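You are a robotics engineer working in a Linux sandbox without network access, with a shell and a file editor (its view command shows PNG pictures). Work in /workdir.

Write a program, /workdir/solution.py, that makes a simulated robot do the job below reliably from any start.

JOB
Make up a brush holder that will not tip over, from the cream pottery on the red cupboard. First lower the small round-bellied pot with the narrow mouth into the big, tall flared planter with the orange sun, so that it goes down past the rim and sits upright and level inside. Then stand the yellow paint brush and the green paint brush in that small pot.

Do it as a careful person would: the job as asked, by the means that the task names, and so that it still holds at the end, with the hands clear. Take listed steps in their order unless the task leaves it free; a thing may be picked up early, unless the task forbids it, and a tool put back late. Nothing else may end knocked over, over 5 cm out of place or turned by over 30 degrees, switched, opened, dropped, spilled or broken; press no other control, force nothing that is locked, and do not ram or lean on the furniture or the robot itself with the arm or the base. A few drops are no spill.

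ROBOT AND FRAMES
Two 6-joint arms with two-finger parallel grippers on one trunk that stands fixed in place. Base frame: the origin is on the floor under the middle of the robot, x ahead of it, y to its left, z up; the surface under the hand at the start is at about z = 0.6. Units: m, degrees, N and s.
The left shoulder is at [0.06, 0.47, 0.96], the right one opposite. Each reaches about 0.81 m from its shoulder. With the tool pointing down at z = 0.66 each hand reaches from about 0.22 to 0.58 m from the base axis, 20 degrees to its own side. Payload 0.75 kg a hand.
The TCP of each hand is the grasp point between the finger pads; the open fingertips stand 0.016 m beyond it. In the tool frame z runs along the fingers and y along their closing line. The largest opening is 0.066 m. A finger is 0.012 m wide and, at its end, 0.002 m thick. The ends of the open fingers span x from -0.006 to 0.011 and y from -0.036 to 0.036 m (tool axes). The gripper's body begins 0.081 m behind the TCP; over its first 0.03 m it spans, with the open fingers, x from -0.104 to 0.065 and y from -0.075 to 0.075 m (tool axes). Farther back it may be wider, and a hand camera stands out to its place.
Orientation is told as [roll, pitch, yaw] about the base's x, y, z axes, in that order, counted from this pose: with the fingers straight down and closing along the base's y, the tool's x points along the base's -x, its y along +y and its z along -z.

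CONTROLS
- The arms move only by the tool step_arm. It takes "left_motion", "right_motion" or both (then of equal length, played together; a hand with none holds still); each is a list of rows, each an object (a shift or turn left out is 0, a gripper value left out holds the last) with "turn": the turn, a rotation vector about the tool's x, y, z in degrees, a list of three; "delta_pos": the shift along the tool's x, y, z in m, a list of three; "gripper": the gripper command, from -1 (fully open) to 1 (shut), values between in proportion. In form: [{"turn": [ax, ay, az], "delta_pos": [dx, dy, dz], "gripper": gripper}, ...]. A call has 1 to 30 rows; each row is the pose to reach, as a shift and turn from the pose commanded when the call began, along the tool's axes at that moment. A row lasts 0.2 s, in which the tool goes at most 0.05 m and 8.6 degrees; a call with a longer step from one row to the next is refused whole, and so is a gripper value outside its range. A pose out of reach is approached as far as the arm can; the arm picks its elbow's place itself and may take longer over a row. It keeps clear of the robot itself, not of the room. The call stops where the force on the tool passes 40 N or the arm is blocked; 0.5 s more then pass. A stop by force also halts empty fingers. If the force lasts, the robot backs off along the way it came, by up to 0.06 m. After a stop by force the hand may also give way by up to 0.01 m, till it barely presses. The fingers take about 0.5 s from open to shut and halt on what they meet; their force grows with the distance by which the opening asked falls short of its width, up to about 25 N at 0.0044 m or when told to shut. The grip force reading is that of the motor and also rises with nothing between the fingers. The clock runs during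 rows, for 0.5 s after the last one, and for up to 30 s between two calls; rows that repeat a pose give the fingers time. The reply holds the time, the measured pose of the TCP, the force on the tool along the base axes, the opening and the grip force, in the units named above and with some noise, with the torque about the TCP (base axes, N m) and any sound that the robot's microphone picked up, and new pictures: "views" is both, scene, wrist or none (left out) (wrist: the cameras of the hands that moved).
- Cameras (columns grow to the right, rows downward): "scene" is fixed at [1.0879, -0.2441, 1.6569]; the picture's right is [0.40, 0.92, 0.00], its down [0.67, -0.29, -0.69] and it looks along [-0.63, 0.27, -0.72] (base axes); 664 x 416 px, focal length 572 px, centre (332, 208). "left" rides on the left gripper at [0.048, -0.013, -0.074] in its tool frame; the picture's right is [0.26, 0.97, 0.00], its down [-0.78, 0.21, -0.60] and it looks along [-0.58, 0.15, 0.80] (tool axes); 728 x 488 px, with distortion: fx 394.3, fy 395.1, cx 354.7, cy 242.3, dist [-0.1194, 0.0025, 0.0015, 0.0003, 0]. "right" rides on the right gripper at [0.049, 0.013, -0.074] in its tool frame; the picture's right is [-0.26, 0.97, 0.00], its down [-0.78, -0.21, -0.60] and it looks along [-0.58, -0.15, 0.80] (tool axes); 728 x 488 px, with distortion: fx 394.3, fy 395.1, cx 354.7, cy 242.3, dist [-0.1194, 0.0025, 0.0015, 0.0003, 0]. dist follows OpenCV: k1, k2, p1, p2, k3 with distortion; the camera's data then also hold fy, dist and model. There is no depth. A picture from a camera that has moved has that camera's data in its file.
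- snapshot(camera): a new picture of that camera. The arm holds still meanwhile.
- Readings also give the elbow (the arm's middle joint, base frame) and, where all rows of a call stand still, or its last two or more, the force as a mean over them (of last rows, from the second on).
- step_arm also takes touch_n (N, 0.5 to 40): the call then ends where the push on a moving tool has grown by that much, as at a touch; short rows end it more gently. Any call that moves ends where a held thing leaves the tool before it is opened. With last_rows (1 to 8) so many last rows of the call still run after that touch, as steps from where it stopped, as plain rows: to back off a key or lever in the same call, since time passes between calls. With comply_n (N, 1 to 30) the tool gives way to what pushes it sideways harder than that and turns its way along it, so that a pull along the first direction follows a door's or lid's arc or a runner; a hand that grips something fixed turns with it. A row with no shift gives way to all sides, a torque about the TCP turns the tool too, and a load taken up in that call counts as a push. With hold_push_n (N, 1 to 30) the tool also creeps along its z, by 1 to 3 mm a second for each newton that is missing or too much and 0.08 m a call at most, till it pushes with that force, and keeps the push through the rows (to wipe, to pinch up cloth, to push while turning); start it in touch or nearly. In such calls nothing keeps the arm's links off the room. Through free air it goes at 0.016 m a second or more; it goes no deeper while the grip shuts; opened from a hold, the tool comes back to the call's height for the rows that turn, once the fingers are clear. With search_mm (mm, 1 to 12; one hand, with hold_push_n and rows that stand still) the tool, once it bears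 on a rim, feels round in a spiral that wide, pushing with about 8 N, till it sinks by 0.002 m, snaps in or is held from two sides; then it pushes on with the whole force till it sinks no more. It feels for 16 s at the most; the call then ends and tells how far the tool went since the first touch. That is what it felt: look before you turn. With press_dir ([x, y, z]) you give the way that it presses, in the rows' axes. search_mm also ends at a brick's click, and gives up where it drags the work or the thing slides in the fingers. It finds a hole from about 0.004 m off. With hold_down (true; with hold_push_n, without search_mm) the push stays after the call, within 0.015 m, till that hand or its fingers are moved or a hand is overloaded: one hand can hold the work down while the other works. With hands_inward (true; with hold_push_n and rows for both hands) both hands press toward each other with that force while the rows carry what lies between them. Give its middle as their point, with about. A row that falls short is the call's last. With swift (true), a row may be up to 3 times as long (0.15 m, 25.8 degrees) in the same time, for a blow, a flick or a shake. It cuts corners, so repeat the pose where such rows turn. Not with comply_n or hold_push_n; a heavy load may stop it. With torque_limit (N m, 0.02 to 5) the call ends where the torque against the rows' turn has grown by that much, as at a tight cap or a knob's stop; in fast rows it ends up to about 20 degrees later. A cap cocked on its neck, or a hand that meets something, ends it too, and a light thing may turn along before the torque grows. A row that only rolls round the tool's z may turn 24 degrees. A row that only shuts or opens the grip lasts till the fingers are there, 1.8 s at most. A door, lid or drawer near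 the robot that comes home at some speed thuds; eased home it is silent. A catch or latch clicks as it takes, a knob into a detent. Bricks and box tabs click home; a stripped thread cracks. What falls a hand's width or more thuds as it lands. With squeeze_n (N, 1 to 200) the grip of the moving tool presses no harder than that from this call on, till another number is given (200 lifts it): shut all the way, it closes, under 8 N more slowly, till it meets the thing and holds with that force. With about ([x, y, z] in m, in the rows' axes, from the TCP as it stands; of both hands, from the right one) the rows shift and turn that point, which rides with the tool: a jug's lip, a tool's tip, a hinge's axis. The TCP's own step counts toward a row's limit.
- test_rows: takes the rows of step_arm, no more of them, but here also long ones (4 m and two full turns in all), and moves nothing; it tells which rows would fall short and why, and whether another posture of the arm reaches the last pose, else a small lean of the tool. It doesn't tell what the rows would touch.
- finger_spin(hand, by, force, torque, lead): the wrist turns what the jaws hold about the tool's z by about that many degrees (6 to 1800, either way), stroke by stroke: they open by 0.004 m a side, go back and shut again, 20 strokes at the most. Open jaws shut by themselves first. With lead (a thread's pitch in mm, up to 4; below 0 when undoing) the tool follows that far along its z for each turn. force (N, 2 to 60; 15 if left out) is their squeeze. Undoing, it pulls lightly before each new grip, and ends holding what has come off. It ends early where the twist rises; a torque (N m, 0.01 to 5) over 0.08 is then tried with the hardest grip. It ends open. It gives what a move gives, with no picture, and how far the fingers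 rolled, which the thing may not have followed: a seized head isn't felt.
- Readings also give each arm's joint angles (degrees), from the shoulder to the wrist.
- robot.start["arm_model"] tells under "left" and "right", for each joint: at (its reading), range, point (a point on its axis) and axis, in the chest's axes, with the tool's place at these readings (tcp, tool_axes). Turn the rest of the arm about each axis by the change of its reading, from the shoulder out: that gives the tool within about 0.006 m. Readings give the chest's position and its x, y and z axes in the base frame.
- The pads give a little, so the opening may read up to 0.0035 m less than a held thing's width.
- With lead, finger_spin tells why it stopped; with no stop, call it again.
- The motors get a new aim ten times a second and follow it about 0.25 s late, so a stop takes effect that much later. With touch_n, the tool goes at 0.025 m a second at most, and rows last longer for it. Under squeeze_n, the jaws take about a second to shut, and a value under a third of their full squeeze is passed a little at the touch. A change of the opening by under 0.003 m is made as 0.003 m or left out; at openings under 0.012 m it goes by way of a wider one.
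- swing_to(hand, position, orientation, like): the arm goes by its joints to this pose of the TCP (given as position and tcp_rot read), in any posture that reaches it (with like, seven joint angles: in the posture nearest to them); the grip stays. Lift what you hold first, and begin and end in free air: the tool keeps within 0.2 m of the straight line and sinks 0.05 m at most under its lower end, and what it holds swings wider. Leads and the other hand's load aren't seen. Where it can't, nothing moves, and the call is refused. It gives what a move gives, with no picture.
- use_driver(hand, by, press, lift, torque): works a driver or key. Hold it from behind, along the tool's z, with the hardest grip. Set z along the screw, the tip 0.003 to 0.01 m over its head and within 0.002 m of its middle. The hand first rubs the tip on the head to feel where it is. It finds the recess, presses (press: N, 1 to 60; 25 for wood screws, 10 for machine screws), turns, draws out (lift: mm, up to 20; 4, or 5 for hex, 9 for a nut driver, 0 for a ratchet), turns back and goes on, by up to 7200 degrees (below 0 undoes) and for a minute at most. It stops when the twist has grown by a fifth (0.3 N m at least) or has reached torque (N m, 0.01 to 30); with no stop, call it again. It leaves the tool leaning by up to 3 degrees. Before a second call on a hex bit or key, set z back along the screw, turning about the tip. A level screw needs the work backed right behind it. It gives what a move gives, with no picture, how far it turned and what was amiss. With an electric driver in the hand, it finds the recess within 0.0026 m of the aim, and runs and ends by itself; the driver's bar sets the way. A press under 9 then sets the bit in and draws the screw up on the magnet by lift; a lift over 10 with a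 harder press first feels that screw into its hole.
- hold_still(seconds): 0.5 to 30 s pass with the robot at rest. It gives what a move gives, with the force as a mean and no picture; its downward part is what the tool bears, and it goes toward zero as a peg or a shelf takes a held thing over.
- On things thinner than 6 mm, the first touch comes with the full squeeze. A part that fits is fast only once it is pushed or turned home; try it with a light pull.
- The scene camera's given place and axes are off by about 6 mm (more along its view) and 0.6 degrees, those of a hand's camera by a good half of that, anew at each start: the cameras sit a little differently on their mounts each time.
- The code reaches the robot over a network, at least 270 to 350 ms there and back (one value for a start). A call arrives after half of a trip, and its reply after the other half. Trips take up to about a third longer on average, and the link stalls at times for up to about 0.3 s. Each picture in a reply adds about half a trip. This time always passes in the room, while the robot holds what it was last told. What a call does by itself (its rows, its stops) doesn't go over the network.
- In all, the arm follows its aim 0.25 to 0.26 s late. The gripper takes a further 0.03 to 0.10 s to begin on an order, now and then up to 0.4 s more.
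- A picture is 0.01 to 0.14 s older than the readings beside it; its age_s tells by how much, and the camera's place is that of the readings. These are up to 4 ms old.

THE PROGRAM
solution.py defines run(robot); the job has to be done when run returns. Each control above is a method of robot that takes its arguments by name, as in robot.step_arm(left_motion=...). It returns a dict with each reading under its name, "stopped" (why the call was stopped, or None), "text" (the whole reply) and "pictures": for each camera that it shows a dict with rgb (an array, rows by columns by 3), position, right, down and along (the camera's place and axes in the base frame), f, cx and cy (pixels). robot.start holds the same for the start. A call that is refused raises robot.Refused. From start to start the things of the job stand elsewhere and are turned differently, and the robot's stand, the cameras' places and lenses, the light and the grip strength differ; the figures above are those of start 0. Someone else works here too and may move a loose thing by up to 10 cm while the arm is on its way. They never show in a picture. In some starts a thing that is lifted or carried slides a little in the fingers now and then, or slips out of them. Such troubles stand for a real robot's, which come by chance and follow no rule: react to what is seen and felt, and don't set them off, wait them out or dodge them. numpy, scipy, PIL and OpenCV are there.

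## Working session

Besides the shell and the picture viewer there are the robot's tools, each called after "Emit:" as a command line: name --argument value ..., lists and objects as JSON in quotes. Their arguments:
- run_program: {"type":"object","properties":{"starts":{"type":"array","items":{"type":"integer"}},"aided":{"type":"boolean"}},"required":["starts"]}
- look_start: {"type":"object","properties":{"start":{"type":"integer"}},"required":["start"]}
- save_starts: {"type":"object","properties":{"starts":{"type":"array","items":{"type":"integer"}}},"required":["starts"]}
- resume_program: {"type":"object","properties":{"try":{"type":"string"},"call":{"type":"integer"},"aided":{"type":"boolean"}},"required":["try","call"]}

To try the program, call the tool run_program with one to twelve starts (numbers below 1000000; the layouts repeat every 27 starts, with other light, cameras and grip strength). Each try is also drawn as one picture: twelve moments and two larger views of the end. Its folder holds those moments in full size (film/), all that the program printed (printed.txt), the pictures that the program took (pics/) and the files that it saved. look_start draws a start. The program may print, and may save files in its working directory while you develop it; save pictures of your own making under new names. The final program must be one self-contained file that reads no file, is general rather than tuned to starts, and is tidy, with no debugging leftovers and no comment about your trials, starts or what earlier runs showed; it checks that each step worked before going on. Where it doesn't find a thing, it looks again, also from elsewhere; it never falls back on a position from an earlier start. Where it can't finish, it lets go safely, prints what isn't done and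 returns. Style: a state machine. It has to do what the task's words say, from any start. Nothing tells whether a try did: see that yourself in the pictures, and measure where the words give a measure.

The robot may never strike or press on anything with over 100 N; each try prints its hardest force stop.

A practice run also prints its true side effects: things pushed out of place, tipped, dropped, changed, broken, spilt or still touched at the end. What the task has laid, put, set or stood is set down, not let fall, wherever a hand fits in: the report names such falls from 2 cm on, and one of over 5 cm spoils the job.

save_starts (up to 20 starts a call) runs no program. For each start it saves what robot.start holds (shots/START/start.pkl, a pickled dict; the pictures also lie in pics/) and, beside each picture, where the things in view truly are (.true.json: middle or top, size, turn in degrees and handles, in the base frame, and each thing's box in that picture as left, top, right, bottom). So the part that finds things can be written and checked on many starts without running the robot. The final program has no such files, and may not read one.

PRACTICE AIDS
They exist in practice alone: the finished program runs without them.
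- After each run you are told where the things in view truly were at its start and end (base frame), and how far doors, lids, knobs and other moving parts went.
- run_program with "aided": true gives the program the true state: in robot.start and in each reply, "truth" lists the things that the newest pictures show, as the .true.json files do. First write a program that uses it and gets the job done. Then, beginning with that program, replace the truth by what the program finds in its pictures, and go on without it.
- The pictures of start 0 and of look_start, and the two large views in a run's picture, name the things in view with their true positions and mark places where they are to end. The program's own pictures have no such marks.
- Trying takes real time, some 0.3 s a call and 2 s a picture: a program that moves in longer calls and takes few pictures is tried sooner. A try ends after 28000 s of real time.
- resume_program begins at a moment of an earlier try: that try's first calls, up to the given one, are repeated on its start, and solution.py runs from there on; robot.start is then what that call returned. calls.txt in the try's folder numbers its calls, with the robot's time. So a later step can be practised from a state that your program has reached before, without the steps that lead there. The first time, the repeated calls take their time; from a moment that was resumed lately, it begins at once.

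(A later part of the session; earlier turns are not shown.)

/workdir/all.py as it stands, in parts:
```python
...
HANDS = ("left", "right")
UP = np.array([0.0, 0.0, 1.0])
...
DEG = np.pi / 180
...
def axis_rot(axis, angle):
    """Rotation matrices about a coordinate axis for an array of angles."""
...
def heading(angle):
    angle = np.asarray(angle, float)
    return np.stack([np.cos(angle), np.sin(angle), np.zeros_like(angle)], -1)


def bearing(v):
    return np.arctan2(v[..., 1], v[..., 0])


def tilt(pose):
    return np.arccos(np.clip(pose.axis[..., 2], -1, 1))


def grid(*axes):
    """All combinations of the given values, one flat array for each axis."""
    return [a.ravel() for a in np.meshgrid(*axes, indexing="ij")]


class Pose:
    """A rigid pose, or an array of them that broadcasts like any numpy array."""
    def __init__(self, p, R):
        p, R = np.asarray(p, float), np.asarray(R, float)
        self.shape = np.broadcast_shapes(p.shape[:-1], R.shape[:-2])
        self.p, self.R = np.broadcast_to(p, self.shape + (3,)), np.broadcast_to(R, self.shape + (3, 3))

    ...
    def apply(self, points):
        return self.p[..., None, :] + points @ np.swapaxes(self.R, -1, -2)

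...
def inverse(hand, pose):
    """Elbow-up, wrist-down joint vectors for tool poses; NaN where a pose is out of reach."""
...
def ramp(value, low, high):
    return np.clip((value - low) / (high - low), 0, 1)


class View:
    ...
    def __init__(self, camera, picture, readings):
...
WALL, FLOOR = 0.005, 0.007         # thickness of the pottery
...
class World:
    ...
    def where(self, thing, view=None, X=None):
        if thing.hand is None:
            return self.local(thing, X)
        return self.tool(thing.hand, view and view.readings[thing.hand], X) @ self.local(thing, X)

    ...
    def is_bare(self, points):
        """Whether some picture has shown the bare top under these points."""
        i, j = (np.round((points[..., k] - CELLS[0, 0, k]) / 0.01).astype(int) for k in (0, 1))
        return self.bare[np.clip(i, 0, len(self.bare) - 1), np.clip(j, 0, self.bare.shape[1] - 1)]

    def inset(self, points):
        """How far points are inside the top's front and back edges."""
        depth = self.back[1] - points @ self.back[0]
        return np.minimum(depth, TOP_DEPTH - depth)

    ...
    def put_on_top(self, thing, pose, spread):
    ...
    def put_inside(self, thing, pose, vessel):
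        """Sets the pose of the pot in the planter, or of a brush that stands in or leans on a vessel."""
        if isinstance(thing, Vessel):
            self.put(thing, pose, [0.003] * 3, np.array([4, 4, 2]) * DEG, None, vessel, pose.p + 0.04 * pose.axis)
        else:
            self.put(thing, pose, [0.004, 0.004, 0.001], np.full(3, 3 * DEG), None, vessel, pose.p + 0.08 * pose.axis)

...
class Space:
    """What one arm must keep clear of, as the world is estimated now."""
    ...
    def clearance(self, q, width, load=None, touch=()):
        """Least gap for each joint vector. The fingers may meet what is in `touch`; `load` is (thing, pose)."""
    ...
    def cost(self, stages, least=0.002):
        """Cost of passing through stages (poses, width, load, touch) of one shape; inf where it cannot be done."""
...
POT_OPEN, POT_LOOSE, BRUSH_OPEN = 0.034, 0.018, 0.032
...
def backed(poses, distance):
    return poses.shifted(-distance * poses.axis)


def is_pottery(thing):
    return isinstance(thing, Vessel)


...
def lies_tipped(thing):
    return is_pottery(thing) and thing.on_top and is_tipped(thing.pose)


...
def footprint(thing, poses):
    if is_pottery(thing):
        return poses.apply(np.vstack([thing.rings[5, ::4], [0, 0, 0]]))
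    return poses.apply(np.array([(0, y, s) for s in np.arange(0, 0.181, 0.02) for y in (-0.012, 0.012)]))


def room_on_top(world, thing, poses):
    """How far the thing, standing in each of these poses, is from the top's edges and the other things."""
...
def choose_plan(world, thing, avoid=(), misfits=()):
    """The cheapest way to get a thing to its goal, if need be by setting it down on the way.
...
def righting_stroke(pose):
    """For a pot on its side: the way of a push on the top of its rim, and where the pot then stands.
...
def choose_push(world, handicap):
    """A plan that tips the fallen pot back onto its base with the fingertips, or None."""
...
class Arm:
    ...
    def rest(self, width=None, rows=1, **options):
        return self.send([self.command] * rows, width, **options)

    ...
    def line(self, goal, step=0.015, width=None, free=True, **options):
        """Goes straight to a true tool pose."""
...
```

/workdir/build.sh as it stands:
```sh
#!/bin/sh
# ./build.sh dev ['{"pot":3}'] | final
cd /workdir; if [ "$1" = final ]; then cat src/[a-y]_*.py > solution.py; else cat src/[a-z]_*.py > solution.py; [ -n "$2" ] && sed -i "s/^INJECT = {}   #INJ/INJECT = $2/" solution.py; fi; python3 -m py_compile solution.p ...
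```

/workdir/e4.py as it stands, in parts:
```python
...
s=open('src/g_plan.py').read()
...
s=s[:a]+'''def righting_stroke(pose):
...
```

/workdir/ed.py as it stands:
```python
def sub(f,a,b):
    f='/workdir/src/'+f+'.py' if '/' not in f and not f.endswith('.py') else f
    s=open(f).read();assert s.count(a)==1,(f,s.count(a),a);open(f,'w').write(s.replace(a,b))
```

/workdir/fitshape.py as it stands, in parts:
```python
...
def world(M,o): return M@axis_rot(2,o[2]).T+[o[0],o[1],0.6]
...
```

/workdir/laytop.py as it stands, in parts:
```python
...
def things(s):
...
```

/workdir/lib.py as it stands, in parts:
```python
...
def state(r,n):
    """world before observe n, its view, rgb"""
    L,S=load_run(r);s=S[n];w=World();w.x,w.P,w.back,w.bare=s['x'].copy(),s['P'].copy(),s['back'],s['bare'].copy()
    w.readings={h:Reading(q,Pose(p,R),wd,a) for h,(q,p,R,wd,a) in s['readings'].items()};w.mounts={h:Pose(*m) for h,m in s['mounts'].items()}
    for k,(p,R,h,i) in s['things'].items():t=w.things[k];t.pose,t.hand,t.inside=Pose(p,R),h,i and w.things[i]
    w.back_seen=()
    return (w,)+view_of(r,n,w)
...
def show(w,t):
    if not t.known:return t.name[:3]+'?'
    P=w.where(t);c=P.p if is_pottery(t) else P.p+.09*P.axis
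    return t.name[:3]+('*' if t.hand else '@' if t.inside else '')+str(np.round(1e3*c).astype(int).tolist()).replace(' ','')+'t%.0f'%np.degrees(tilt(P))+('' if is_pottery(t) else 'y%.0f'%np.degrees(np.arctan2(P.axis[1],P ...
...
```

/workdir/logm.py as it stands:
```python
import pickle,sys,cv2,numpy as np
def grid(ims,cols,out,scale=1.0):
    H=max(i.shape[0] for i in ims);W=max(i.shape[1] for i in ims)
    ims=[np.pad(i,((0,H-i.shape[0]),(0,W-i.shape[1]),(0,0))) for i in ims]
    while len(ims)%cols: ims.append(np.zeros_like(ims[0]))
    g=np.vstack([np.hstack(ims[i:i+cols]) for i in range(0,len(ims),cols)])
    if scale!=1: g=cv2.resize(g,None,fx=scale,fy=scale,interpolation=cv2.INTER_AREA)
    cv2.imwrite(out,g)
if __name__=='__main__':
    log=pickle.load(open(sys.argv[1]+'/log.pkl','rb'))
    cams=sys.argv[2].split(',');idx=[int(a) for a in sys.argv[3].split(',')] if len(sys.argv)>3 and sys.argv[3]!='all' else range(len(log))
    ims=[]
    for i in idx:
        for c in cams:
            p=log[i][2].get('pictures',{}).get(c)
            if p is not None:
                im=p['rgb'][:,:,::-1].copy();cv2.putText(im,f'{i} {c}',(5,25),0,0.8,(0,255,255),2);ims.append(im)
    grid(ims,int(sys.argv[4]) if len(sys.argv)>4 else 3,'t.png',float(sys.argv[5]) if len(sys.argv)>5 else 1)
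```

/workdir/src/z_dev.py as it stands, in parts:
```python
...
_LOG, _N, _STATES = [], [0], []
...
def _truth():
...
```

```bash
cd /workdir && cat tr.sh; grep -v "^    c" runs/060_start710/trace.txt | cut -c1-200 | head -90
```

```text
#!/bin/sh
# tr.sh RUN  -> compact state list ; tr.sh RUN from to -> lines
f=$(ls -d /workdir/runs/$1)/trace.txt
if [ -z "$2" ]; then grep -n -E '^[a-zA-Z]|^  plan' $f | sed -E 's/^([0-9]+):([a-z_]{3})[a-z_]* +[a-z]* t=.*/\1\2/; s/^[0-9]+:  plan (.)[a-z]* (...)[a-z]*/[\1 \2/; s/ None$/]/; s/cost/c/; s/spin/r/' | tr '\n' ' '; echo; else sed -n "$2,$3p" $f | sed -E 's/ +/ /g; s/\[ /[/g; s/legs1 //' | cut -c1-${4:-170}; fi
survey  t=221 w 66.0 65.8
  v0 s pot? pla? yel[269,-202,604]t90y93 gre[597,-211,604]t90y-60 yel18/18 gre18/18
  v1 l pot? pla? yel[269,-202,604]t90y93 gre[597,-211,604]t90y-60
     TRUE br[259,-198,604]t0y93 br[590,-205,604]t0y-60 pla[533,80,656]t0y169 pot[529,79,662]t59y-126
  v2 s pot? pla[539,70,600] yel[270,-202,604]t90y93 gre[597,-211,604]t90y-60 pla47/57 yel18/18 gre18/18
     TRUE br[259,-198,604]t0y93 br[590,-205,604]t0y-60 pot[529,79,662]t59y-126
decide  t=232 w 66.0 65.8
search pot t=232 w 66.0 65.8
  v3 s pot@[511,55,619]t52y9 pla[537,68,600] yel[269,-204,604]t90y93 gre[595,-213,604]t90y-60 pot33/41 pla49/58 yel18/18 gre18/18
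     TRUE br[259,-198,604]t0y93 br[590,-205,604]t0y-60 pot[529,79,662]t59y-126
decide pot t=232 w 66.0 65.8
inspect pot t=232 w 66.0 65.8
CRASH Traceback (most recent call last):
  File "solution.py", line 2619, in g
    try: r = f(s, *a, **k)
             ~^^^^^^^^^^^^
  File "solution.py", line 2463, in inspect
    self.look_into(self.planter)
    ~~~~~~~~~~~~~~^^^^^^^^^^^^^^
  File "solution.py", line 2143, in look_into
    for views in self.look_round(world.where(vessel).p + 0.12 * UP, 0.07):
                 ~~~~~~~~~~~~~~~^^^^^^^^^^^^^^^^^^^^^^^^^^^^^^^^^^^^^^^^^
  File "solution.py", line 2134, in look_round
    if len(views) < 3 and self.face(hand, targets, True, [view.fitted.p for view in views]):
                          ~~~~~~~~~^^^^^^^^^^^^^^^^^^^^^^^^^^^^^^^^^^^^^^^^^^^^^^^^^^^^^^^^
  File "solution.py", line 2126, in face
    q = choose_view(self.world, hand, targets, steep, avoid)
  File "solution.py", line 1806, in choose_view
    q = inverse(hand, cameras @ world.mounts[hand].inv())
                                ~~~~~~~~~~~~^^^^^^
KeyError: 'right'

recover pot t=232 w 66.0 65.8
  v4 s pot@[510,54,619]t53y9 pla[537,68,600] yel[269,-204,604]t90y93 gre[595,-212,604]t90y-60 pot28/33 pla51/58 yel18/18 gre18/18
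  v5 r pot@[511,55,619]t53y10 pla[538,68,600] yel[271,-203,604]t90y93 gre[596,-210,604]t90y-60 pla0/56 gre18/18
     TRUE br[259,-198,604]t0y93 br[590,-205,604]t0y-60 pot[529,79,662]t59y-126
decide pot t=239 w 66.0 65.8
inspect pot t=239 w 66.0 65.8
  v6 s pot@[510,54,620]t54y10 pla[538,68,600] yel[271,-203,604]t90y93 gre[596,-210,604]t90y-60 pot30/34 pla51/58 yel18/18 gre18/18
  v7 r pot@[512,59,630]t55y12 pla[541,69,600] yel[274,-202,604]t90y93 gre[600,-211,604]t90y-60 pot32/43 pla106/140 gre18/18
     TRUE br[259,-198,604]t0y93 br[590,-205,604]t0y-60 pla[533,80,656]t0y169 pot[529,79,662]t59y-126
  v8 s pot@[512,59,630]t55y12 pla[541,70,600] yel[274,-202,604]t90y93 gre[600,-210,604]t90y-60 pot35/37 pla50/57 yel18/18 gre18/18
  v9 r pot@[512,60,630]t55y12 pla[541,70,600] yel[274,-204,604]t90y93 gre[601,-211,604]t90y-60 pot28/48 pla79/101 yel3/15 gre18/18
     TRUE br[259,-198,604]t0y93 br[590,-205,604]t0y-60 pla[533,80,656]t0y169 pot[529,79,662]t59y-126
  v10 s pot@[512,60,630]t55y12 pla[541,70,600] yel[274,-204,604]t90y93 gre[601,-211,604]t90y-60 pot27/37 pla21/57 yel4/18 gre15/18
  v11 l pot@[511,61,630]t55y12 pla[540,72,600] yel[273,-202,604]t90y93 gre[599,-209,604]t90y-60 pot24/48 pla102/129 yel18/18 gre9/9
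     TRUE br[259,-198,604]t0y93 br[590,-205,604]t0y-60 pla[533,80,656]t0y169 pot[529,79,662]t59y-126
  v12 l pot? pla[540,72,600] yel[273,-202,604]t90y94 gre[599,-209,604]t90y-60 pla102/129 yel18/18 gre9/9
decide pot t=261 w 66.0 65.8
search pot t=261 w 66.0 65.8
  v13 s pot? pla[540,72,600] yel[273,-202,604]t90y94 gre[599,-208,604]t90y-60 pla51/58 yel18/18 gre18/18
     TRUE br[259,-198,604]t0y93 br[590,-205,604]t0y-60 pot[529,79,662]t59y-126
  v14 l pot? pla[539,74,600] yel[271,-200,604]t90y93 gre[597,-206,604]t90y-60 pla32/69 yel6/6 gre0/18
     TRUE br[259,-198,604]t0y93 br[590,-205,604]t0y-60 pot[529,79,662]t59y-126
  v15 r pot? pla[540,74,600] yel[271,-201,604]t90y93 gre[598,-206,604]t90y-60 pla6/63 gre18/18
     TRUE br[259,-198,604]t0y93 br[590,-205,604]t0y-60 pot[529,79,662]t59y-126
  v16 s pot@[512,63,622]t53y10 pla[539,74,600] yel[271,-201,604]t90y93 gre[598,-207,604]t90y-60 pot32/39 pla27/58 yel0/18 gre9/18
  v17 l pot@[515,68,625]t49y10 pla[539,73,600] yel[270,-202,604]t90y93 gre[597,-208,604]t90y-60 pot32/48 pla113/140 yel8/8
     TRUE br[259,-198,604]t0y93 br[590,-205,604]t0y-60 pla[533,80,656]t0y169 pot[529,79,662]t59y-126
decide pot t=281 w 66.0 65.8
inspect pot t=281 w 66.0 65.8
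  v18 s pot@[514,68,626]t50y10 pla[539,73,600] yel[270,-202,604]t90y93 gre[597,-208,604]t90y-60 pot31/36 pla21/55 yel10/18 gre10/18
  v19 l pot@[515,68,626]t49y10 pla[539,73,600] yel[270,-202,604]t90y93 gre[597,-208,604]t90y-60 pot35/48 pla110/140 yel18/18
     TRUE br[259,-198,604]t0y93 br[590,-205,604]t0y-60 pla[533,80,656]t0y169 pot[529,79,662]t59y-126
  v20 s pot@[515,68,626]t49y10 pla[539,73,600] yel[270,-202,604]t90y93 gre[597,-208,604]t90y-60 pot31/36 pla31/54 yel1/18 gre1/18
  v21 l pot@[515,68,626]t49y9 pla[539,73,600] yel[270,-201,604]t90y93 gre[597,-208,604]t90y-60 pot31/48 pla98/99 yel18/18 gre10/10
     TRUE br[259,-198,604]t0y93 br[590,-205,604]t0y-60 pla[533,80,656]t0y169 pot[529,79,662]t59y-126
  v22 s pot@[515,68,626]t49y9 pla[539,73,600] yel[270,-201,604]t90y93 gre[597,-208,604]t90y-60 pot31/36 pla49/54 yel18/18 gre18/18
  v23 r pot@[515,69,627]t49y10 pla[539,73,600] yel[270,-201,604]t90y93 gre[597,-208,603]t90y-60 pot36/48 pla92/120 gre18/18
     TRUE br[259,-198,604]t0y93 br[590,-205,604]t0y-60 pla[533,80,656]t0y169 pot[529,79,662]t59y-126
decide pot t=301 w 66.0 65.8
look_again pot t=301 w 66.0 65.8
  v24 s pot@[515,69,627]t49y10 pla[539,73,600] yel[270,-201,604]t90y93 gre[597,-208,603]t90y-60 pot31/36 pla48/54 yel18/18 gre18/18
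     TRUE br[259,-198,604]t0y93 br[590,-205,604]t0y-60 pot[529,79,662]t59y-126
  v25 s pot@[515,69,627]t49y10 pla[539,73,600] yel[270,-201,604]t90y93 gre[597,-208,603]t90y-60 pot0/36 pla16/54 yel18/18 gre18/18
  v26 l pot@[514,69,627]t49y10 pla[539,74,600] yel[270,-201,604]t90y93 gre[597,-208,603]t90y-60 pot35/48 pla94/140 yel6/6
     TRUE br[259,-198,604]t0y93 br[590,-205,604]t0y-60 pla[533,80,656]t0y169 pot[529,79,662]t59y-126
decide pot t=316 w 66.0 65.8
decide pot t=316 w 66.0 65.8
look_again pot t=316 w 66.0 65.8
  v27 s pot@[514,69,627]t49y10 pla[539,74,600] yel[270,-201,604]t90y93 gre[597,-208,603]t90y-60 pot31/36 pla48/54 yel18/18 gre18/18
     TRUE br[259,-198,604]t0y93 br[590,-205,604]t0y-60 pot[529,79,662]t59y-126
  v28 s pot@[514,69,628]t49y10 pla[539,74,600] yel[270,-201,604]t90y93 gre[597,-208,603]t90y-60 pot20/36 pla18/54 yel18/18 gre16/18
  v29 l pot@[514,69,628]t49y10 pla[539,74,600] yel[270,-201,604]t90y93 gre[597,-207,603]t90y-60 pot33/48 pla116/140 yel18/18
     TRUE br[259,-198,604]t0y93 br[590,-205,604]t0y-60 pla[533,80,656]t0y169 pot[529,79,662]t59y-126
decide pot t=331 w 66.0 65.8
decide pot t=331 w 66.0 65.8
look_again pot t=331 w 66.0 65.8
  v30 s pot@[514,69,628]t49y10 pla[539,74,600] yel[270,-201,604]t90y93 gre[597,-207,603]t90y-60 pot32/37 pla48/54 yel18/18 gre18/18
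     TRUE br[259,-198,604]t0y93 br[590,-205,604]t0y-60 pot[529,79,662]t59y-126
```

```bash
cd /workdir && cat ed.py && cat > /tmp/p1.py <<'EOF'
from ed import sub
sub('g_plan', '''def opening(thing):''', '''def is_wedged(thing):
    return is_pottery(thing) and thing.inside and tilt(thing.pose) > 25 * DEG


def opening(thing):''')
sub('g_plan', '''    if lies_tipped(thing):
        plans.append(''', '''    if lies_tipped(thing) or is_wedged(thing):
        plans.append(''')
sub('g_plan', '''def righting_stroke(pose):
    """For a pot on its side: the way of a push on the top of its rim, and where the pot then stands.

    The fingers rise faster than the rim, so that their friction lifts it instead of holding it down.
    """
    ahead = heading(bearing(pose.axis))
''', '''def righting_stroke(world, pot):
    """For a pot on its side: the way of a push on the top of its rim, and where the pot then stands.

    The fingers rise faster than the rim, so that their friction lifts it instead of holding it down.
    """
    pose = world.where(pot)
    ahead = heading(bearing(pose.axis))
    if pot.inside:
        rim = max(pose.apply(pot.rings[-1]), key=lambda point: point[2])
        way = rim + np.array(STROKE) @ [ahead, UP]
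        return way, Pose(world.where(pot.inside).p + FLOOR * UP, np.eye(3))
''')
sub('g_plan', '''    way, upright = righting_stroke(pose)
    room = room_on_top(world, pot, upright[None])[0]
    if world.inset(upright.p) < 0.035 or room < -0.028:
        return None
''', '''    way, upright = righting_stroke(world, pot)
    if pot.on_top:
        room = room_on_top(world, pot, upright[None])[0]
        if world.inset(upright.p) < 0.035 or room < -0.028:
            return None
        handicap += 10 * ramp(room, -0.008, -0.028) + 6 * (1 - world.is_bare(footprint(pot, upright)).mean())
''')
sub('g_plan', '''    extra += 10 * ramp(room, -0.008, -0.028) + 6 * (1 - world.is_bare(footprint(pot, upright)).mean())
''', '')
sub('g_plan', '''.cost([(Pose(p, R), POT_OPEN, None, ()) for p in way])''', '''.cost([(Pose(p, R), opening(pot), None, ()) for p in way])''')
sub('g_plan', '''RELAY_COST = 2.5
''', '''RELAY_COST = 2.5
STROKE = [[0.022, -0.016], [0.004, -0.004], [-0.026, 0.012]]
''')
sub('i_job', '''righting_stroke(self.world.where(self.pot))''', '''righting_stroke(self.world, self.pot)''')
sub('i_job', '''        self.world.put_on_top(self.pot, upright, 0.01)
        arm.line(hover''', '''        if self.pot.inside:
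            self.world.put_inside(self.pot, upright, self.planter)
        else:
            self.world.put_on_top(self.pot, upright, 0.01)
        arm.line(hover''')
sub('z_dev', '''    def __init__(s, r): s.r = r; s.Refused = r.Refused; s.start = r.start; _LOG.append(("start", {}, r.start))''',
'''    def __init__(s, r):
        s.r = r; s.Refused = r.Refused; s.start = r.start
        if len(r.start.get("pictures", {})) < 3: s.start = r.step_arm(left_motion=[{"delta_pos": [0, 0, 0]}], right_motion=[{"delta_pos": [0, 0, 0]}], views="both")
        _LOG.append(("start", {}, s.start))''')
EOF
PYTHONPATH=. python3 /tmp/p1.py && cat > t_wedge.py <<'EOF'
from lib import *
w,v,im=state(sys.argv[1],int(sys.argv[2]))
pot=w.things['pot'];print(show(w,pot),show(w,w.things['planter']))
way,up=righting_stroke(w,pot);print(1e3*way)
t0=time.time();p=choose_push(w,0);print(p and (p.hand,p.cost),time.time()-t0)
if p:
    T=w.where(pot)@p.grip;print(T.p,T.R)
p=choose_plan(w,pot);print(p and (p.hand,p.cost,p.push))
EOF
python3 t_wedge.py 060_start710 27; python3 t_wedge.py 060_start710 11
```

```text
def sub(f,a,b):
    f='/workdir/src/'+f+'.py' if '/' not in f and not f.endswith('.py') else f
    s=open(f).read();assert s.count(a)==1,(f,s.count(a),a);open(f,'w').write(s.replace(a,b))
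pot@[514,69,627]t49 pla[539,74,600]t0
[[573.243  80.61  689.15 ]
 [555.501  77.572 701.15 ]
 [525.932  72.509 717.15 ]]
('left', np.float64(5.760270282005924)) 0.009746313095092773
[0.573 0.081 0.689] [[-0.878 -0.039  0.477]
 [-0.15   0.969 -0.198]
 [-0.454 -0.246 -0.856]]
('left', np.float64(5.760270282005924), True)
pot@[512,60,630]t55 pla[541,70,600]t0
[[578.562  72.135 687.628]
 [560.96   68.37  699.628]
 [531.624  62.094 715.628]]
('left', np.float64(6.543959750840628)) 0.007219791412353516
[0.579 0.072 0.688] [[-0.871 -0.079  0.484]
 [-0.186  0.966 -0.178]
 [-0.454 -0.246 -0.856]]
('left', np.float64(6.543959750840628), True)
```

```bash
cd /workdir && cat > t_wedge2.py <<'EOF'
from lib import *
w,v,im=state(sys.argv[1],int(sys.argv[2]))
pot=w.things['pot'];pose=w.where(pot)
way,up=righting_stroke(w,pot)
np.set_printoptions(precision=1)
ps,rs=np.arange(-27,28,9),np.arange(-48,49,8)
for flip in (0,np.pi):
  pitch,roll=grid(ps*DEG,rs*DEG)
  R=axis_rot(2,bearing(pose.axis))@axis_rot(1,np.pi+pitch)@axis_rot(0,roll)@axis_rot(2,flip+0*roll)
  for hand in HANDS:
    c=Space(w,hand,pot,other_arm=False).cost([(Pose(p,R),0.002,None,()) for p in way]+[(backed(Pose(way[0],R),.055),.002,None,())])
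    cl=Space(w,hand,other_arm=False).clearance(np.nan_to_num(inverse(hand,Pose(way[0],R))),0.002)
    if np.isfinite(c).any():
      print(hand,flip,'x of tool',R[len(R)//2][:,0],rs);
      for p,row,r2 in zip(ps,c.reshape(len(ps),-1),(1e3*cl*np.isfinite(c)).reshape(len(ps),-1)):print(p,row,r2.round())
EOF
python3 t_wedge2.py 060_start710 11
```

```text
left 0 x of tool [-1.  -0.2 -0. ] [-48 -40 -32 -24 -16  -8   0   8  16  24  32  40  48]
-27 [inf inf inf inf inf inf inf inf 1.4 1.5 inf inf inf] [  0.   0.   0.   0.   0.   0.   0.  -0. -12. -12.  -0.  -0.  -0.]
-18 [inf inf inf inf inf inf inf inf inf 1.6 2.4 inf inf] [  0.   0.   0.   0.   0.   0.   0.  -0.  -0.  -9. -11.  -0.  -0.]
-9 [inf inf inf inf inf inf inf inf inf inf inf inf inf] [ 0.  0.  0.  0.  0.  0.  0.  0. -0. -0. -0. -0. -0.]
0 [inf inf inf inf inf inf inf inf inf inf inf inf inf] [ 0.  0.  0.  0.  0.  0.  0.  0.  0. -0. -0. -0. -0.]
9 [inf inf inf inf inf inf inf inf inf inf inf inf inf] [ 0.  0.  0.  0.  0.  0.  0.  0.  0.  0.  0. -0. -0.]
18 [inf inf inf inf inf inf inf inf inf inf inf inf inf] [ 0.  0.  0.  0.  0.  0.  0.  0.  0.  0.  0.  0. -0.]
27 [inf inf inf inf inf inf inf inf inf inf inf inf inf] [0. 0. 0. 0. 0. 0. 0. 0. 0. 0. 0. 0. 0.]
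left 3.141592653589793 x of tool [1.  0.2 0. ] [-48 -40 -32 -24 -16  -8   0   8  16  24  32  40  48]
-27 [inf inf inf inf inf inf inf inf 2.5 3.2 inf inf inf] [  0.   0.   0.   0.   0.   0.   0.  -0. -12. -12.  -0.  -0.  -0.]
-18 [inf inf inf inf inf inf inf inf inf 1.8 inf inf inf] [ 0.  0.  0.  0.  0.  0.  0. -0. -0. -9. -0. -0. -0.]
-9 [inf inf inf inf inf inf inf inf inf inf inf inf inf] [ 0.  0.  0.  0.  0.  0.  0.  0. -0. -0. -0. -0. -0.]
0 [inf inf inf inf inf inf inf inf inf inf inf inf inf] [ 0.  0.  0.  0.  0.  0.  0.  0.  0. -0. -0. -0. -0.]
9 [inf inf inf inf inf inf inf inf inf inf inf inf inf] [ 0.  0.  0.  0.  0.  0.  0.  0.  0.  0.  0. -0. -0.]
18 [inf inf inf inf inf inf inf inf inf inf inf inf inf] [ 0.  0.  0.  0.  0.  0.  0.  0.  0.  0.  0.  0. -0.]
27 [inf inf inf inf inf inf inf inf inf inf inf inf inf] [0. 0. 0. 0. 0. 0. 0. 0. 0. 0. 0. 0. 0.]
```

```bash
cd /workdir && sed -i 's/^STROKE = .*/STROKE = [[0.029, -0.012], [0.010, -0.004], [-0.030, 0.014]]/' src/g_plan.py && python3 t_wedge2.py 060_start710 11 | head -5;  python3 t_wedge2.py 060_start710 27 | head -5; python3 t_wedge.py 060_start710 27
```

```text
left 0 x of tool [-1.  -0.2 -0. ] [-48 -40 -32 -24 -16  -8   0   8  16  24  32  40  48]
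-27 [inf inf inf inf inf inf inf inf 2.5 2.5 inf inf inf] [ 0.  0.  0.  0.  0.  0.  0. -0. -5. -4. -0. -0. -0.]
-18 [inf inf inf inf inf inf inf inf inf 2.8 inf inf inf] [ 0.  0.  0.  0.  0.  0.  0.  0. -0. -1. -0. -0. -0.]
-9 [inf inf inf inf inf inf inf inf inf inf inf inf inf] [ 0.  0.  0.  0.  0.  0.  0.  0.  0.  0. -0. -0. -0.]
0 [inf inf inf inf inf inf inf inf inf inf inf inf inf] [ 0.  0.  0.  0.  0.  0.  0.  0.  0. -0. -0. -0. -0.]
left 0 x of tool [-1.  -0.2 -0. ] [-48 -40 -32 -24 -16  -8   0   8  16  24  32  40  48]
-27 [inf inf inf inf inf inf inf inf 1.3 inf inf inf inf] [ 0.  0.  0.  0.  0.  0. -0. -0. -4. -0. -0. -0. -0.]
-18 [inf inf inf inf inf inf inf inf 2.2 2.3 inf inf inf] [ 0.  0.  0.  0.  0.  0.  0.  0. -0. -1. -0. -0. -0.]
-9 [inf inf inf inf inf inf inf inf inf inf inf inf inf] [ 0.  0.  0.  0.  0.  0.  0.  0.  0.  0. -0. -0. -0.]
0 [inf inf inf inf inf inf inf inf inf inf inf inf inf] [ 0.  0.  0.  0.  0.  0.  0.  0.  0. -0. -0. -0. -0.]
pot@[514,69,627]t49 pla[539,74,600]t0
[[580.143  81.792 693.15 ]
 [561.415  78.585 701.15 ]
 [521.989  71.834 719.15 ]]
('left', np.float64(7.107027225320245)) 0.007357358932495117
[0.58  0.082 0.693] [[-0.878 -0.039  0.477]
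 [-0.15   0.969 -0.198]
 [-0.454 -0.246 -0.856]]
('left', np.float64(7.107027225320245), True)
```

```bash
cd /workdir && cat > /tmp/p2.py <<'EOF'
from ed import sub
sub('g_plan', '''    pitch, roll, flip = grid(np.arange(-27, 37, 9) * DEG, np.arange(-24, 25, 8) * DEG, [0, np.pi])
''', '''    pitch, roll, flip = grid(np.arange(-27, 37, 9) * DEG, np.arange(-3, 4) * (11 if pot.inside else 8) * DEG, [0, np.pi])
''')
sub('g_plan', '''    extra = ((pitch - 9 * DEG) / (24 * DEG)) ** 2 + (roll / (16 * DEG)) ** 2 + handicap
''', '''    extra = ((pitch - 9 * DEG) / (24 * DEG)) ** 2 + (roll / (16 * DEG)) ** 2 + handicap
    if pot.inside:
        extra = ((pitch - 9 * DEG - 8 * DEG * (flip > 0)) / (16 * DEG)) ** 2 + (roll / (32 * DEG)) ** 2 + handicap
''')
sub('i_job', '''        arm.line(target, 0.012, POT_LOOSE)
''', '''        if self.pot.inside:
            arm.rest(0.004, rows=2)
        arm.line(target, 0.012, None if self.pot.inside else POT_LOOSE)
''')
sub('i_job', '''            arm.line(Pose(point, target.R), 0.005, free=False)
''', '''            arm.line(Pose(point, target.R), 0.005, free=False)
            DEVLOOK(self)
''')
sub('z_dev', '''INJECT = {}   #INJ''', '''def DEVLOOK(s):
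    o = s.arms[s.plan.hand].rest(views="both"); _truth()
INJECT = {}   #INJ''')
EOF
PYTHONPATH=. python3 /tmp/p2.py && python3 t_wedge.py 060_start710 27; ./build.sh dev '{"stop":1}'
```

```text
pot@[514,69,627]t49 pla[539,74,600]t0
[[580.143  81.792 693.15 ]
 [561.415  78.585 701.15 ]
 [521.989  71.834 719.15 ]]
('left', np.float64(9.640194881315946)) 0.006606340408325195
[0.58  0.082 0.693] [[-0.878 -0.08   0.471]
 [-0.15   0.982 -0.113]
 [-0.454 -0.17  -0.875]]
('left', np.float64(9.640194881315946), True)
2667 solution.py
```

Emit:
resume_program --try "058_start710" --call 78 --aided true

```text
start 710: the program ran to its end; ended at 425 s after 74 calls; force stops 0; side effects: sun planter was pushed out of place; picture: runs/061_start710/film.png
truly, at the start (base frame, m): sun pinch pot middle [0.473, -0.11, 0.641], turned -175.0 degrees; sun planter top [0.556, 0.073, 0.607], turned 175.0 degrees; paint brush middle [0.259, -0.198, 0.604], turned 93.0 degrees; paint brush middle [0.59, -0.205, 0.604], turned -60.0 degrees; terracotta cup middle [0.675, -0.458, 1.054], turned -98.0 degrees; card pack middle [0.712, -0.344, 1.059], turned -90.0 degrees; card holder middle [0.711, -0.344, 1.072], turned -90.0 degrees; candle holder middle [0.715, -0.225, 1.039], turned -90.0 degrees; candle middle [0.715, -0.225, 1.135], turned -90.0 degrees; envelope pack middle [0.678, 0.072, 1.024], turned -90.0 degrees; saucer middle [0.715, -0.11, 1.03], turned -98.0 degrees; cream bud vase middle [0.715, -0.11, 1.078], turned -98.0 degrees; pink bud vase middle [0.74, -0.533, 1.096], turned -98.0 degrees; sun planter middle [0.556, 0.073, 0.657], turned 175.0 degrees; key bunch middle [0.345, 0.186, 0.61], turned -70.0 degrees; sun bowl middle [0.429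, -0.256, 0.636], turned -110.0 degrees
truly, at the end (base frame, m): sun pinch pot middle [0.475, 0.085, 0.648], turned -130.0 degrees; sun planter top [0.476, 0.087, 0.607], turned 170.0 degrees; paint brush middle [0.259, -0.198, 0.604], turned 93.0 degrees; sun cup top [0.475, 0.085, 0.614], turned -130.0 degrees; paint brush middle [0.59, -0.205, 0.604], turned -60.0 degrees; envelope pack middle [0.678, 0.072, 1.024], turned -90.0 degrees; striped mug middle [0.71, 0.24, 1.051], turned -90.0 degrees; voucher stand middle [0.761, 0.077, 1.105], turned -90.0 degrees; saucer middle [0.715, -0.11, 1.03], turned -98.0 degrees; cream bud vase middle [0.715, -0.11, 1.078], turned -98.0 degrees; sun planter middle [0.476, 0.087, 0.656], turned 170.0 degrees; key bunch middle [0.345, 0.186, 0.61], turned -70.0 degrees; candle holder middle [0.715, -0.225, 1.039], turned -90.0 degrees; rota sheet middle [0.333, 0.187, 0.601], its own corners [[0.299, 0.315, 0.601], [0.202, 0.188, 0.6], [0.368, 0.06, 0.605], [0.465, 0.187, 0.6]], 100% lying open; candle middle [0.715, -0.225, 1.135], turned -90.0 degrees; terracotta cup middle [0.675, -0.458, 1.054], turned -98.0 degrees
Not done: the yellow brush does not stand in the pot; the green brush does not stand in the pot
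```

```bash
cd /workdir && grep -n -v "^  v[0-9]* s\|^  v[0-9]* r" runs/061_start710/trace.txt | sed -E 's/br\[[^ ]* //g; s/yel\[[^ ]* //; s/gre\[[^ ]* //' | cut -c1-170 | sed -n '18,120p'
```

```text
23:    c10 l legs1 err [-1.   0.3 -4.5] 0.4deg q [-41  56 -23  22  35 -66] F [ 4.6 -5.4 -8.4] w18.3 
24:    c11 l legs1 err [-0.7  0.6 -2.5] 0.4deg q [-41  56 -23  22  35 -66] F [ 15.7 -15.2 -10.6] w18.3 
25:push pot t=258 w 18.3 65.8
26:    c13 l legs1 err [ 0.1 -0.7  2.9] 0.4deg q [-40  66 -37  21  37 -64] F [-22.   19.    8.2] w4.4 
27:    c14 l legs1 err [5.  2.5 2.1] 0.5deg q [-41  63 -31  23  34 -67] F [ 23.5 -17.3 -11.2] w4.4 
28:     TRUE pla[533,80,657]t0y169 pot[529,79,662]t58y-126
29:    c16 l legs1 err [4.5 1.9 1.3] 0.5deg q [-44  56 -19  27  32 -74] F [ 19.3 -16.8 -10.4] w4.4 
30:     TRUE pla[509,77,657]t0y170 pot[505,77,662]t52y-128
31:    c18 l legs1 err [ 0.4  0.2 -0.2] 0.2deg q [-46  46 -10  28  32 -77] F [ 15.4 -15.  -10.2] w4.4 
32:decide pot t=273 w 4.4 65.8
33:inspect pot t=273 w 4.4 65.8
34:    c19 l legs1 err [0.5 0.3 1. ] 0.3deg q [ -37   34   -5  -19   31 -118] F [ 14.1 -12.   -6.3] w66.0 
36:  v9 l pot@[528,69,604]t6 pla[513,69,600] pot17/48 pla106/140
37:     TRUE pla[508,77,656]t0y170 pot[505,77,662]t52y-128
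38:  v10 l pot? pla[513,69,600] pla106/140
39:    c21 l legs1 err [0.2 0.2 0.9] 0.3deg q [ -31   24  -11  -26   51 -115] F [-1.6 -0.6 -9.9] w66.0 
41:  v12 l pot? pla[513,69,600] pla100/100 yel16/16 gre4/4
42:     TRUE pla[508,77,656]t0y170 pot[505,77,662]t52y-128
43:    c23 l legs1 err [-0.4 -0.3  4.1] 0.7deg q [-29 -31  40  -1  72  -1] F [11.3 -7.8  3.7] w66.0 
44:    c24 r legs1 err [ 0.4  0.  -5.2] 0.5deg q [ 43  32 -10  34  30 118] F [-12.6 -12.2   1.1] w65.8 
47:     TRUE pla[508,77,656]t0y170 pot[505,77,662]t52y-128
48:decide pot t=294 w 66.0 65.8
49:  plan left pot push lean-18 cost8.4
50:approach pot t=294 w 66.0 65.8
51:    c26 r legs1 err [ 0.1  0.2 -1.5] 0.5deg q [ 30 -30  24   2  88   0] F [6.8 5.2 3.9] w65.8 
52:    c27 l legs1 err [ 0.8  0.9 -2.2] 0.2deg q [-41  55 -25   9  42 -56] F [-16.9  16.6   6.9] w17.6 
54:  v16 l pot@[480,63,633]t52y9 pla[513,69,600] pla22/44
55:     TRUE pla[508,77,656]t0y170 pot[505,77,662]t52y-128
56:push pot t=306 w 17.6 65.8
57:    c30 l legs1 err [-2.4  0.1 -0.7] 0.2deg q [-40  64 -35   9  42 -56] F [-20.7  16.9   8.3] w3.1 
58:    c31 l legs1 err [ 1.6  4.  -4.6] 0.5deg q [-41  61 -29  10  40 -58] F [ 23.3 -18.3 -10.8] w3.3 
59:     TRUE pla[505,78,657]t0y173 pot[502,77,662]t52y-125
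60:    c33 l legs1 err [ 0.   1.2 -5.7] 0.7deg q [-45  55 -19  13  37 -64] F [ 17.7 -17.  -10.5] w3.1 
61:     TRUE pla[495,77,656]t0y173 pot[492,74,657]t31y-133
62:    c35 l legs1 err [-1.5  0.4 -4.7] 0.5deg q [-46  46 -11  12  39 -65] F [ 13.6 -12.6  -9.3] w3.1 
63:decide pot t=321 w 3.1 65.8
64:inspect pot t=321 w 3.1 65.8
65:    c36 l legs1 err [ 0.5 -0.6  1.6] 0.2deg q [ -42   33  -14   -1   45 -154] F [ -2.5   0.9 -10.2] w65.6 
67:  v18 l pot@[516,65,610]t3 pla[500,69,600] pot27/48 pla100/133 yel5/5
68:     TRUE pla[495,77,656]t0y173 pot[492,72,657]t29y-132
69:    c38 l legs1 err [-0.5  0.4  0.3] 0.4deg q [ -31   22   -7  -27   49 -124] F [ 18.  -11.3  -0.7] w65.6 
71:  v20 l pot@[516,65,609]t3 pla[499,70,600] pot25/48 pla92/101 yel18/18 gre5/5
72:     TRUE pla[495,77,656]t0y173 pot[492,72,657]t29y-132
73:  v21 l pot? pla[500,70,600] pla92/101 yel18/18 gre5/5
74:    c40 l legs1 err [1.2 1.7 3.5] 0.5deg q [-29 -31  40  -1  72  -1] F [11.  -7.9  3. ] w65.6 
75:    c41 r legs1 err [ 0.3  0.7 -0.4] 0.2deg q [ 41  25  -5  39  31 114] F [-12.4 -11.8   0.8] w65.8 
78:     TRUE pla[495,77,656]t0y173 pot[492,72,657]t29y-132
80:decide pot t=343 w 65.6 65.8
81:  plan left planter g0 spin150 cost14.5 [481.1  80.6 600. ]
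82:approach pot t=343 w 65.6 65.8
83:    c43 r legs1 err [0.7 1.1 1.2] 0.4deg q [ 30 -30  23   2  89   1] F [8.1 6.5 5.7] w65.8 
84:    c44 l legs1 err [-0.3 -1.2 -0.5] 0.1deg q [ -45   42   -4    3   44 -110] F [-11.8  13.3   5. ] w33.4 
86:  v26 l pot@[479,65,620]t28 pla[500,70,600] pot38/38 pla29/75
87:     TRUE pla[495,77,656]t0y173 pot[492,72,657]t29y-132
88:grasp pot t=355 w 33.4 65.8
89:    c46 l legs1 err [-1.5 -1.3  0.5] 0.3deg q [ -45   49   -7    4   39 -110] F [-12.8  11.8   6.9] w33.4 
90:  v27 l pot@[479,65,620]t29 pla[500,70,600] pot30/48 pla23/42
91:     TRUE pla[495,77,656]t0y173 pot[492,72,657]t29y-132
92:slide pot t=362 w 4.6 65.8
93:    c49 l legs1 err [ 0.6  2.2 -3.1] 0.8deg q [ -45   46   -1    5   36 -113] F [ 16.7 -14.4 -11.3] w4.6 
94:    c50 l legs1 err [0.5 1.3 0.1] 1.0deg q [ -45   46   -1    5   35 -113] F [-14.8  16.    5.4] w4.6 
95:    c52 l legs1 err [-1.3  2.4 -3.6] 0.7deg q [ -45   38    3    3   40 -112] F [ 12.6 -13.1  -9.4] w33.7 
96:inspect pot t=372 w 33.7 65.8
97:    c53 l legs1 err [-2.2 -1.2 -0.6] 0.4deg q [ -35   27  -10  -23   54 -115] F [-2.3 -0.1 -9.3] w65.6 
99:  v29 l pot@[459,76,622]t27 pla[482,81,600] pot44/48 pla89/117 yel2/2
100:     TRUE pla[476,87,656]t0y170 pot[472,82,656]t26y-135
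101:    c55 l legs1 err [ 0.6 -0.   2.1] 0.2deg q [ -26   36   -7  -42   49 -119] F [ 4.9 -2.5  6.2] w65.6 
103:  v31 l pot@[459,76,622]t28 pla[481,81,600] pot44/48 pla85/140 yel18/18
104:     TRUE pla[476,87,656]t0y170 pot[472,82,656]t26y-135
105:    c57 l legs1 err [-1.4  0.5  0.9] 0.6deg q [-30 -31  41   0  71  -2] F [10.5 -8.3  4.3] w65.6 
106:    c58 r legs1 err [ 0.7 -0.4 -1.5] 0.4deg q [ 44  26 -12  34  42 105] F [-11.5 -12.8  -1. ] w65.8 
109:     TRUE pla[476,87,656]t0y170 pot[472,82,656]t26y-135
110:decide pot t=391 w 65.6 65.8
111:  plan left pot push lean-0 cost7.7
112:approach pot t=391 w 65.6 65.8
113:    c60 r legs1 err [ 0.7 -0.2  0. ] 0.4deg q [ 29 -30  24   2  89   0] F [9.  4.6 6. ] w65.8 
114:    c61 l legs1 err [-0.2  2.2 -2.1] 0.3deg q [-38  55 -28 -10  57 -38] F [-17.8  14.9   5.6] w18.0 
116:  v35 l pot@[460,76,620]t27 pla[481,81,600] pot34/48 pla34/71 gre9/9
117:     TRUE pla[476,87,656]t0y170 pot[472,82,656]t26y-135
118:push pot t=401 w 18.0 65.8
119:    c64 l legs1 err [-0.3  0.7 -0.7] 0.2deg q [-38  63 -32 -11  53 -38] F [-18.9  15.9   8.3] w4.2 
120:    c65 l legs1 err [-2.   0.6 -4.5] 0.5deg q [-40  59 -26 -11  51 -40] F [ 22.2 -17.9 -10.7] w4.2 
121:     TRUE pla[476,87,656]t0y170 pot[471,82,656]t22y-136
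122:    c67 l legs1 err [-1.3  0.  -4.5] 0.5deg q [-43  52 -15 -11  46 -42] F [ 18.1 -15.7 -10. ] w4.2 
123:     TRUE pla[476,87,656]t0y170 pot[475,85,648]t0y-130
124:    c69 l legs1 err [-1.   0.2 -3.7] 0.4deg q [-43  45 -12 -10  51 -42] F [ 15.1 -15.2 -10.4] w4.2 
125:decide pot t=416 w 4.2 65.8
126:inspect pot t=416 w 4.2 65.8
127:    c70 l legs1 err [-2.  -0.6 -1.9] 0.3deg q [-31  35  -9 -36  53 -95] F [ 17.1 -11.7  -6. ] w66.0 
129:  v37 l pot@[482,83,607]t2 pla[481,81,600] pot47/48 pla105/140
130:     TRUE pla[476,87,656]t0y170 pot[475,85,648]t0y-130
131:    c72 l legs1 err [-0.4  2.3  1.6] 0.7deg q [-34  33 -30 -24  78 -95] F [-2.4  1.6 -8.8] w66.0 
133:  v39 l pot@[483,84,607]t3 pla[481,81,600] pot41/48 pla78/102
134:     TRUE pla[476,87,656]t0y170 pot[475,85,648]t0y-130
```

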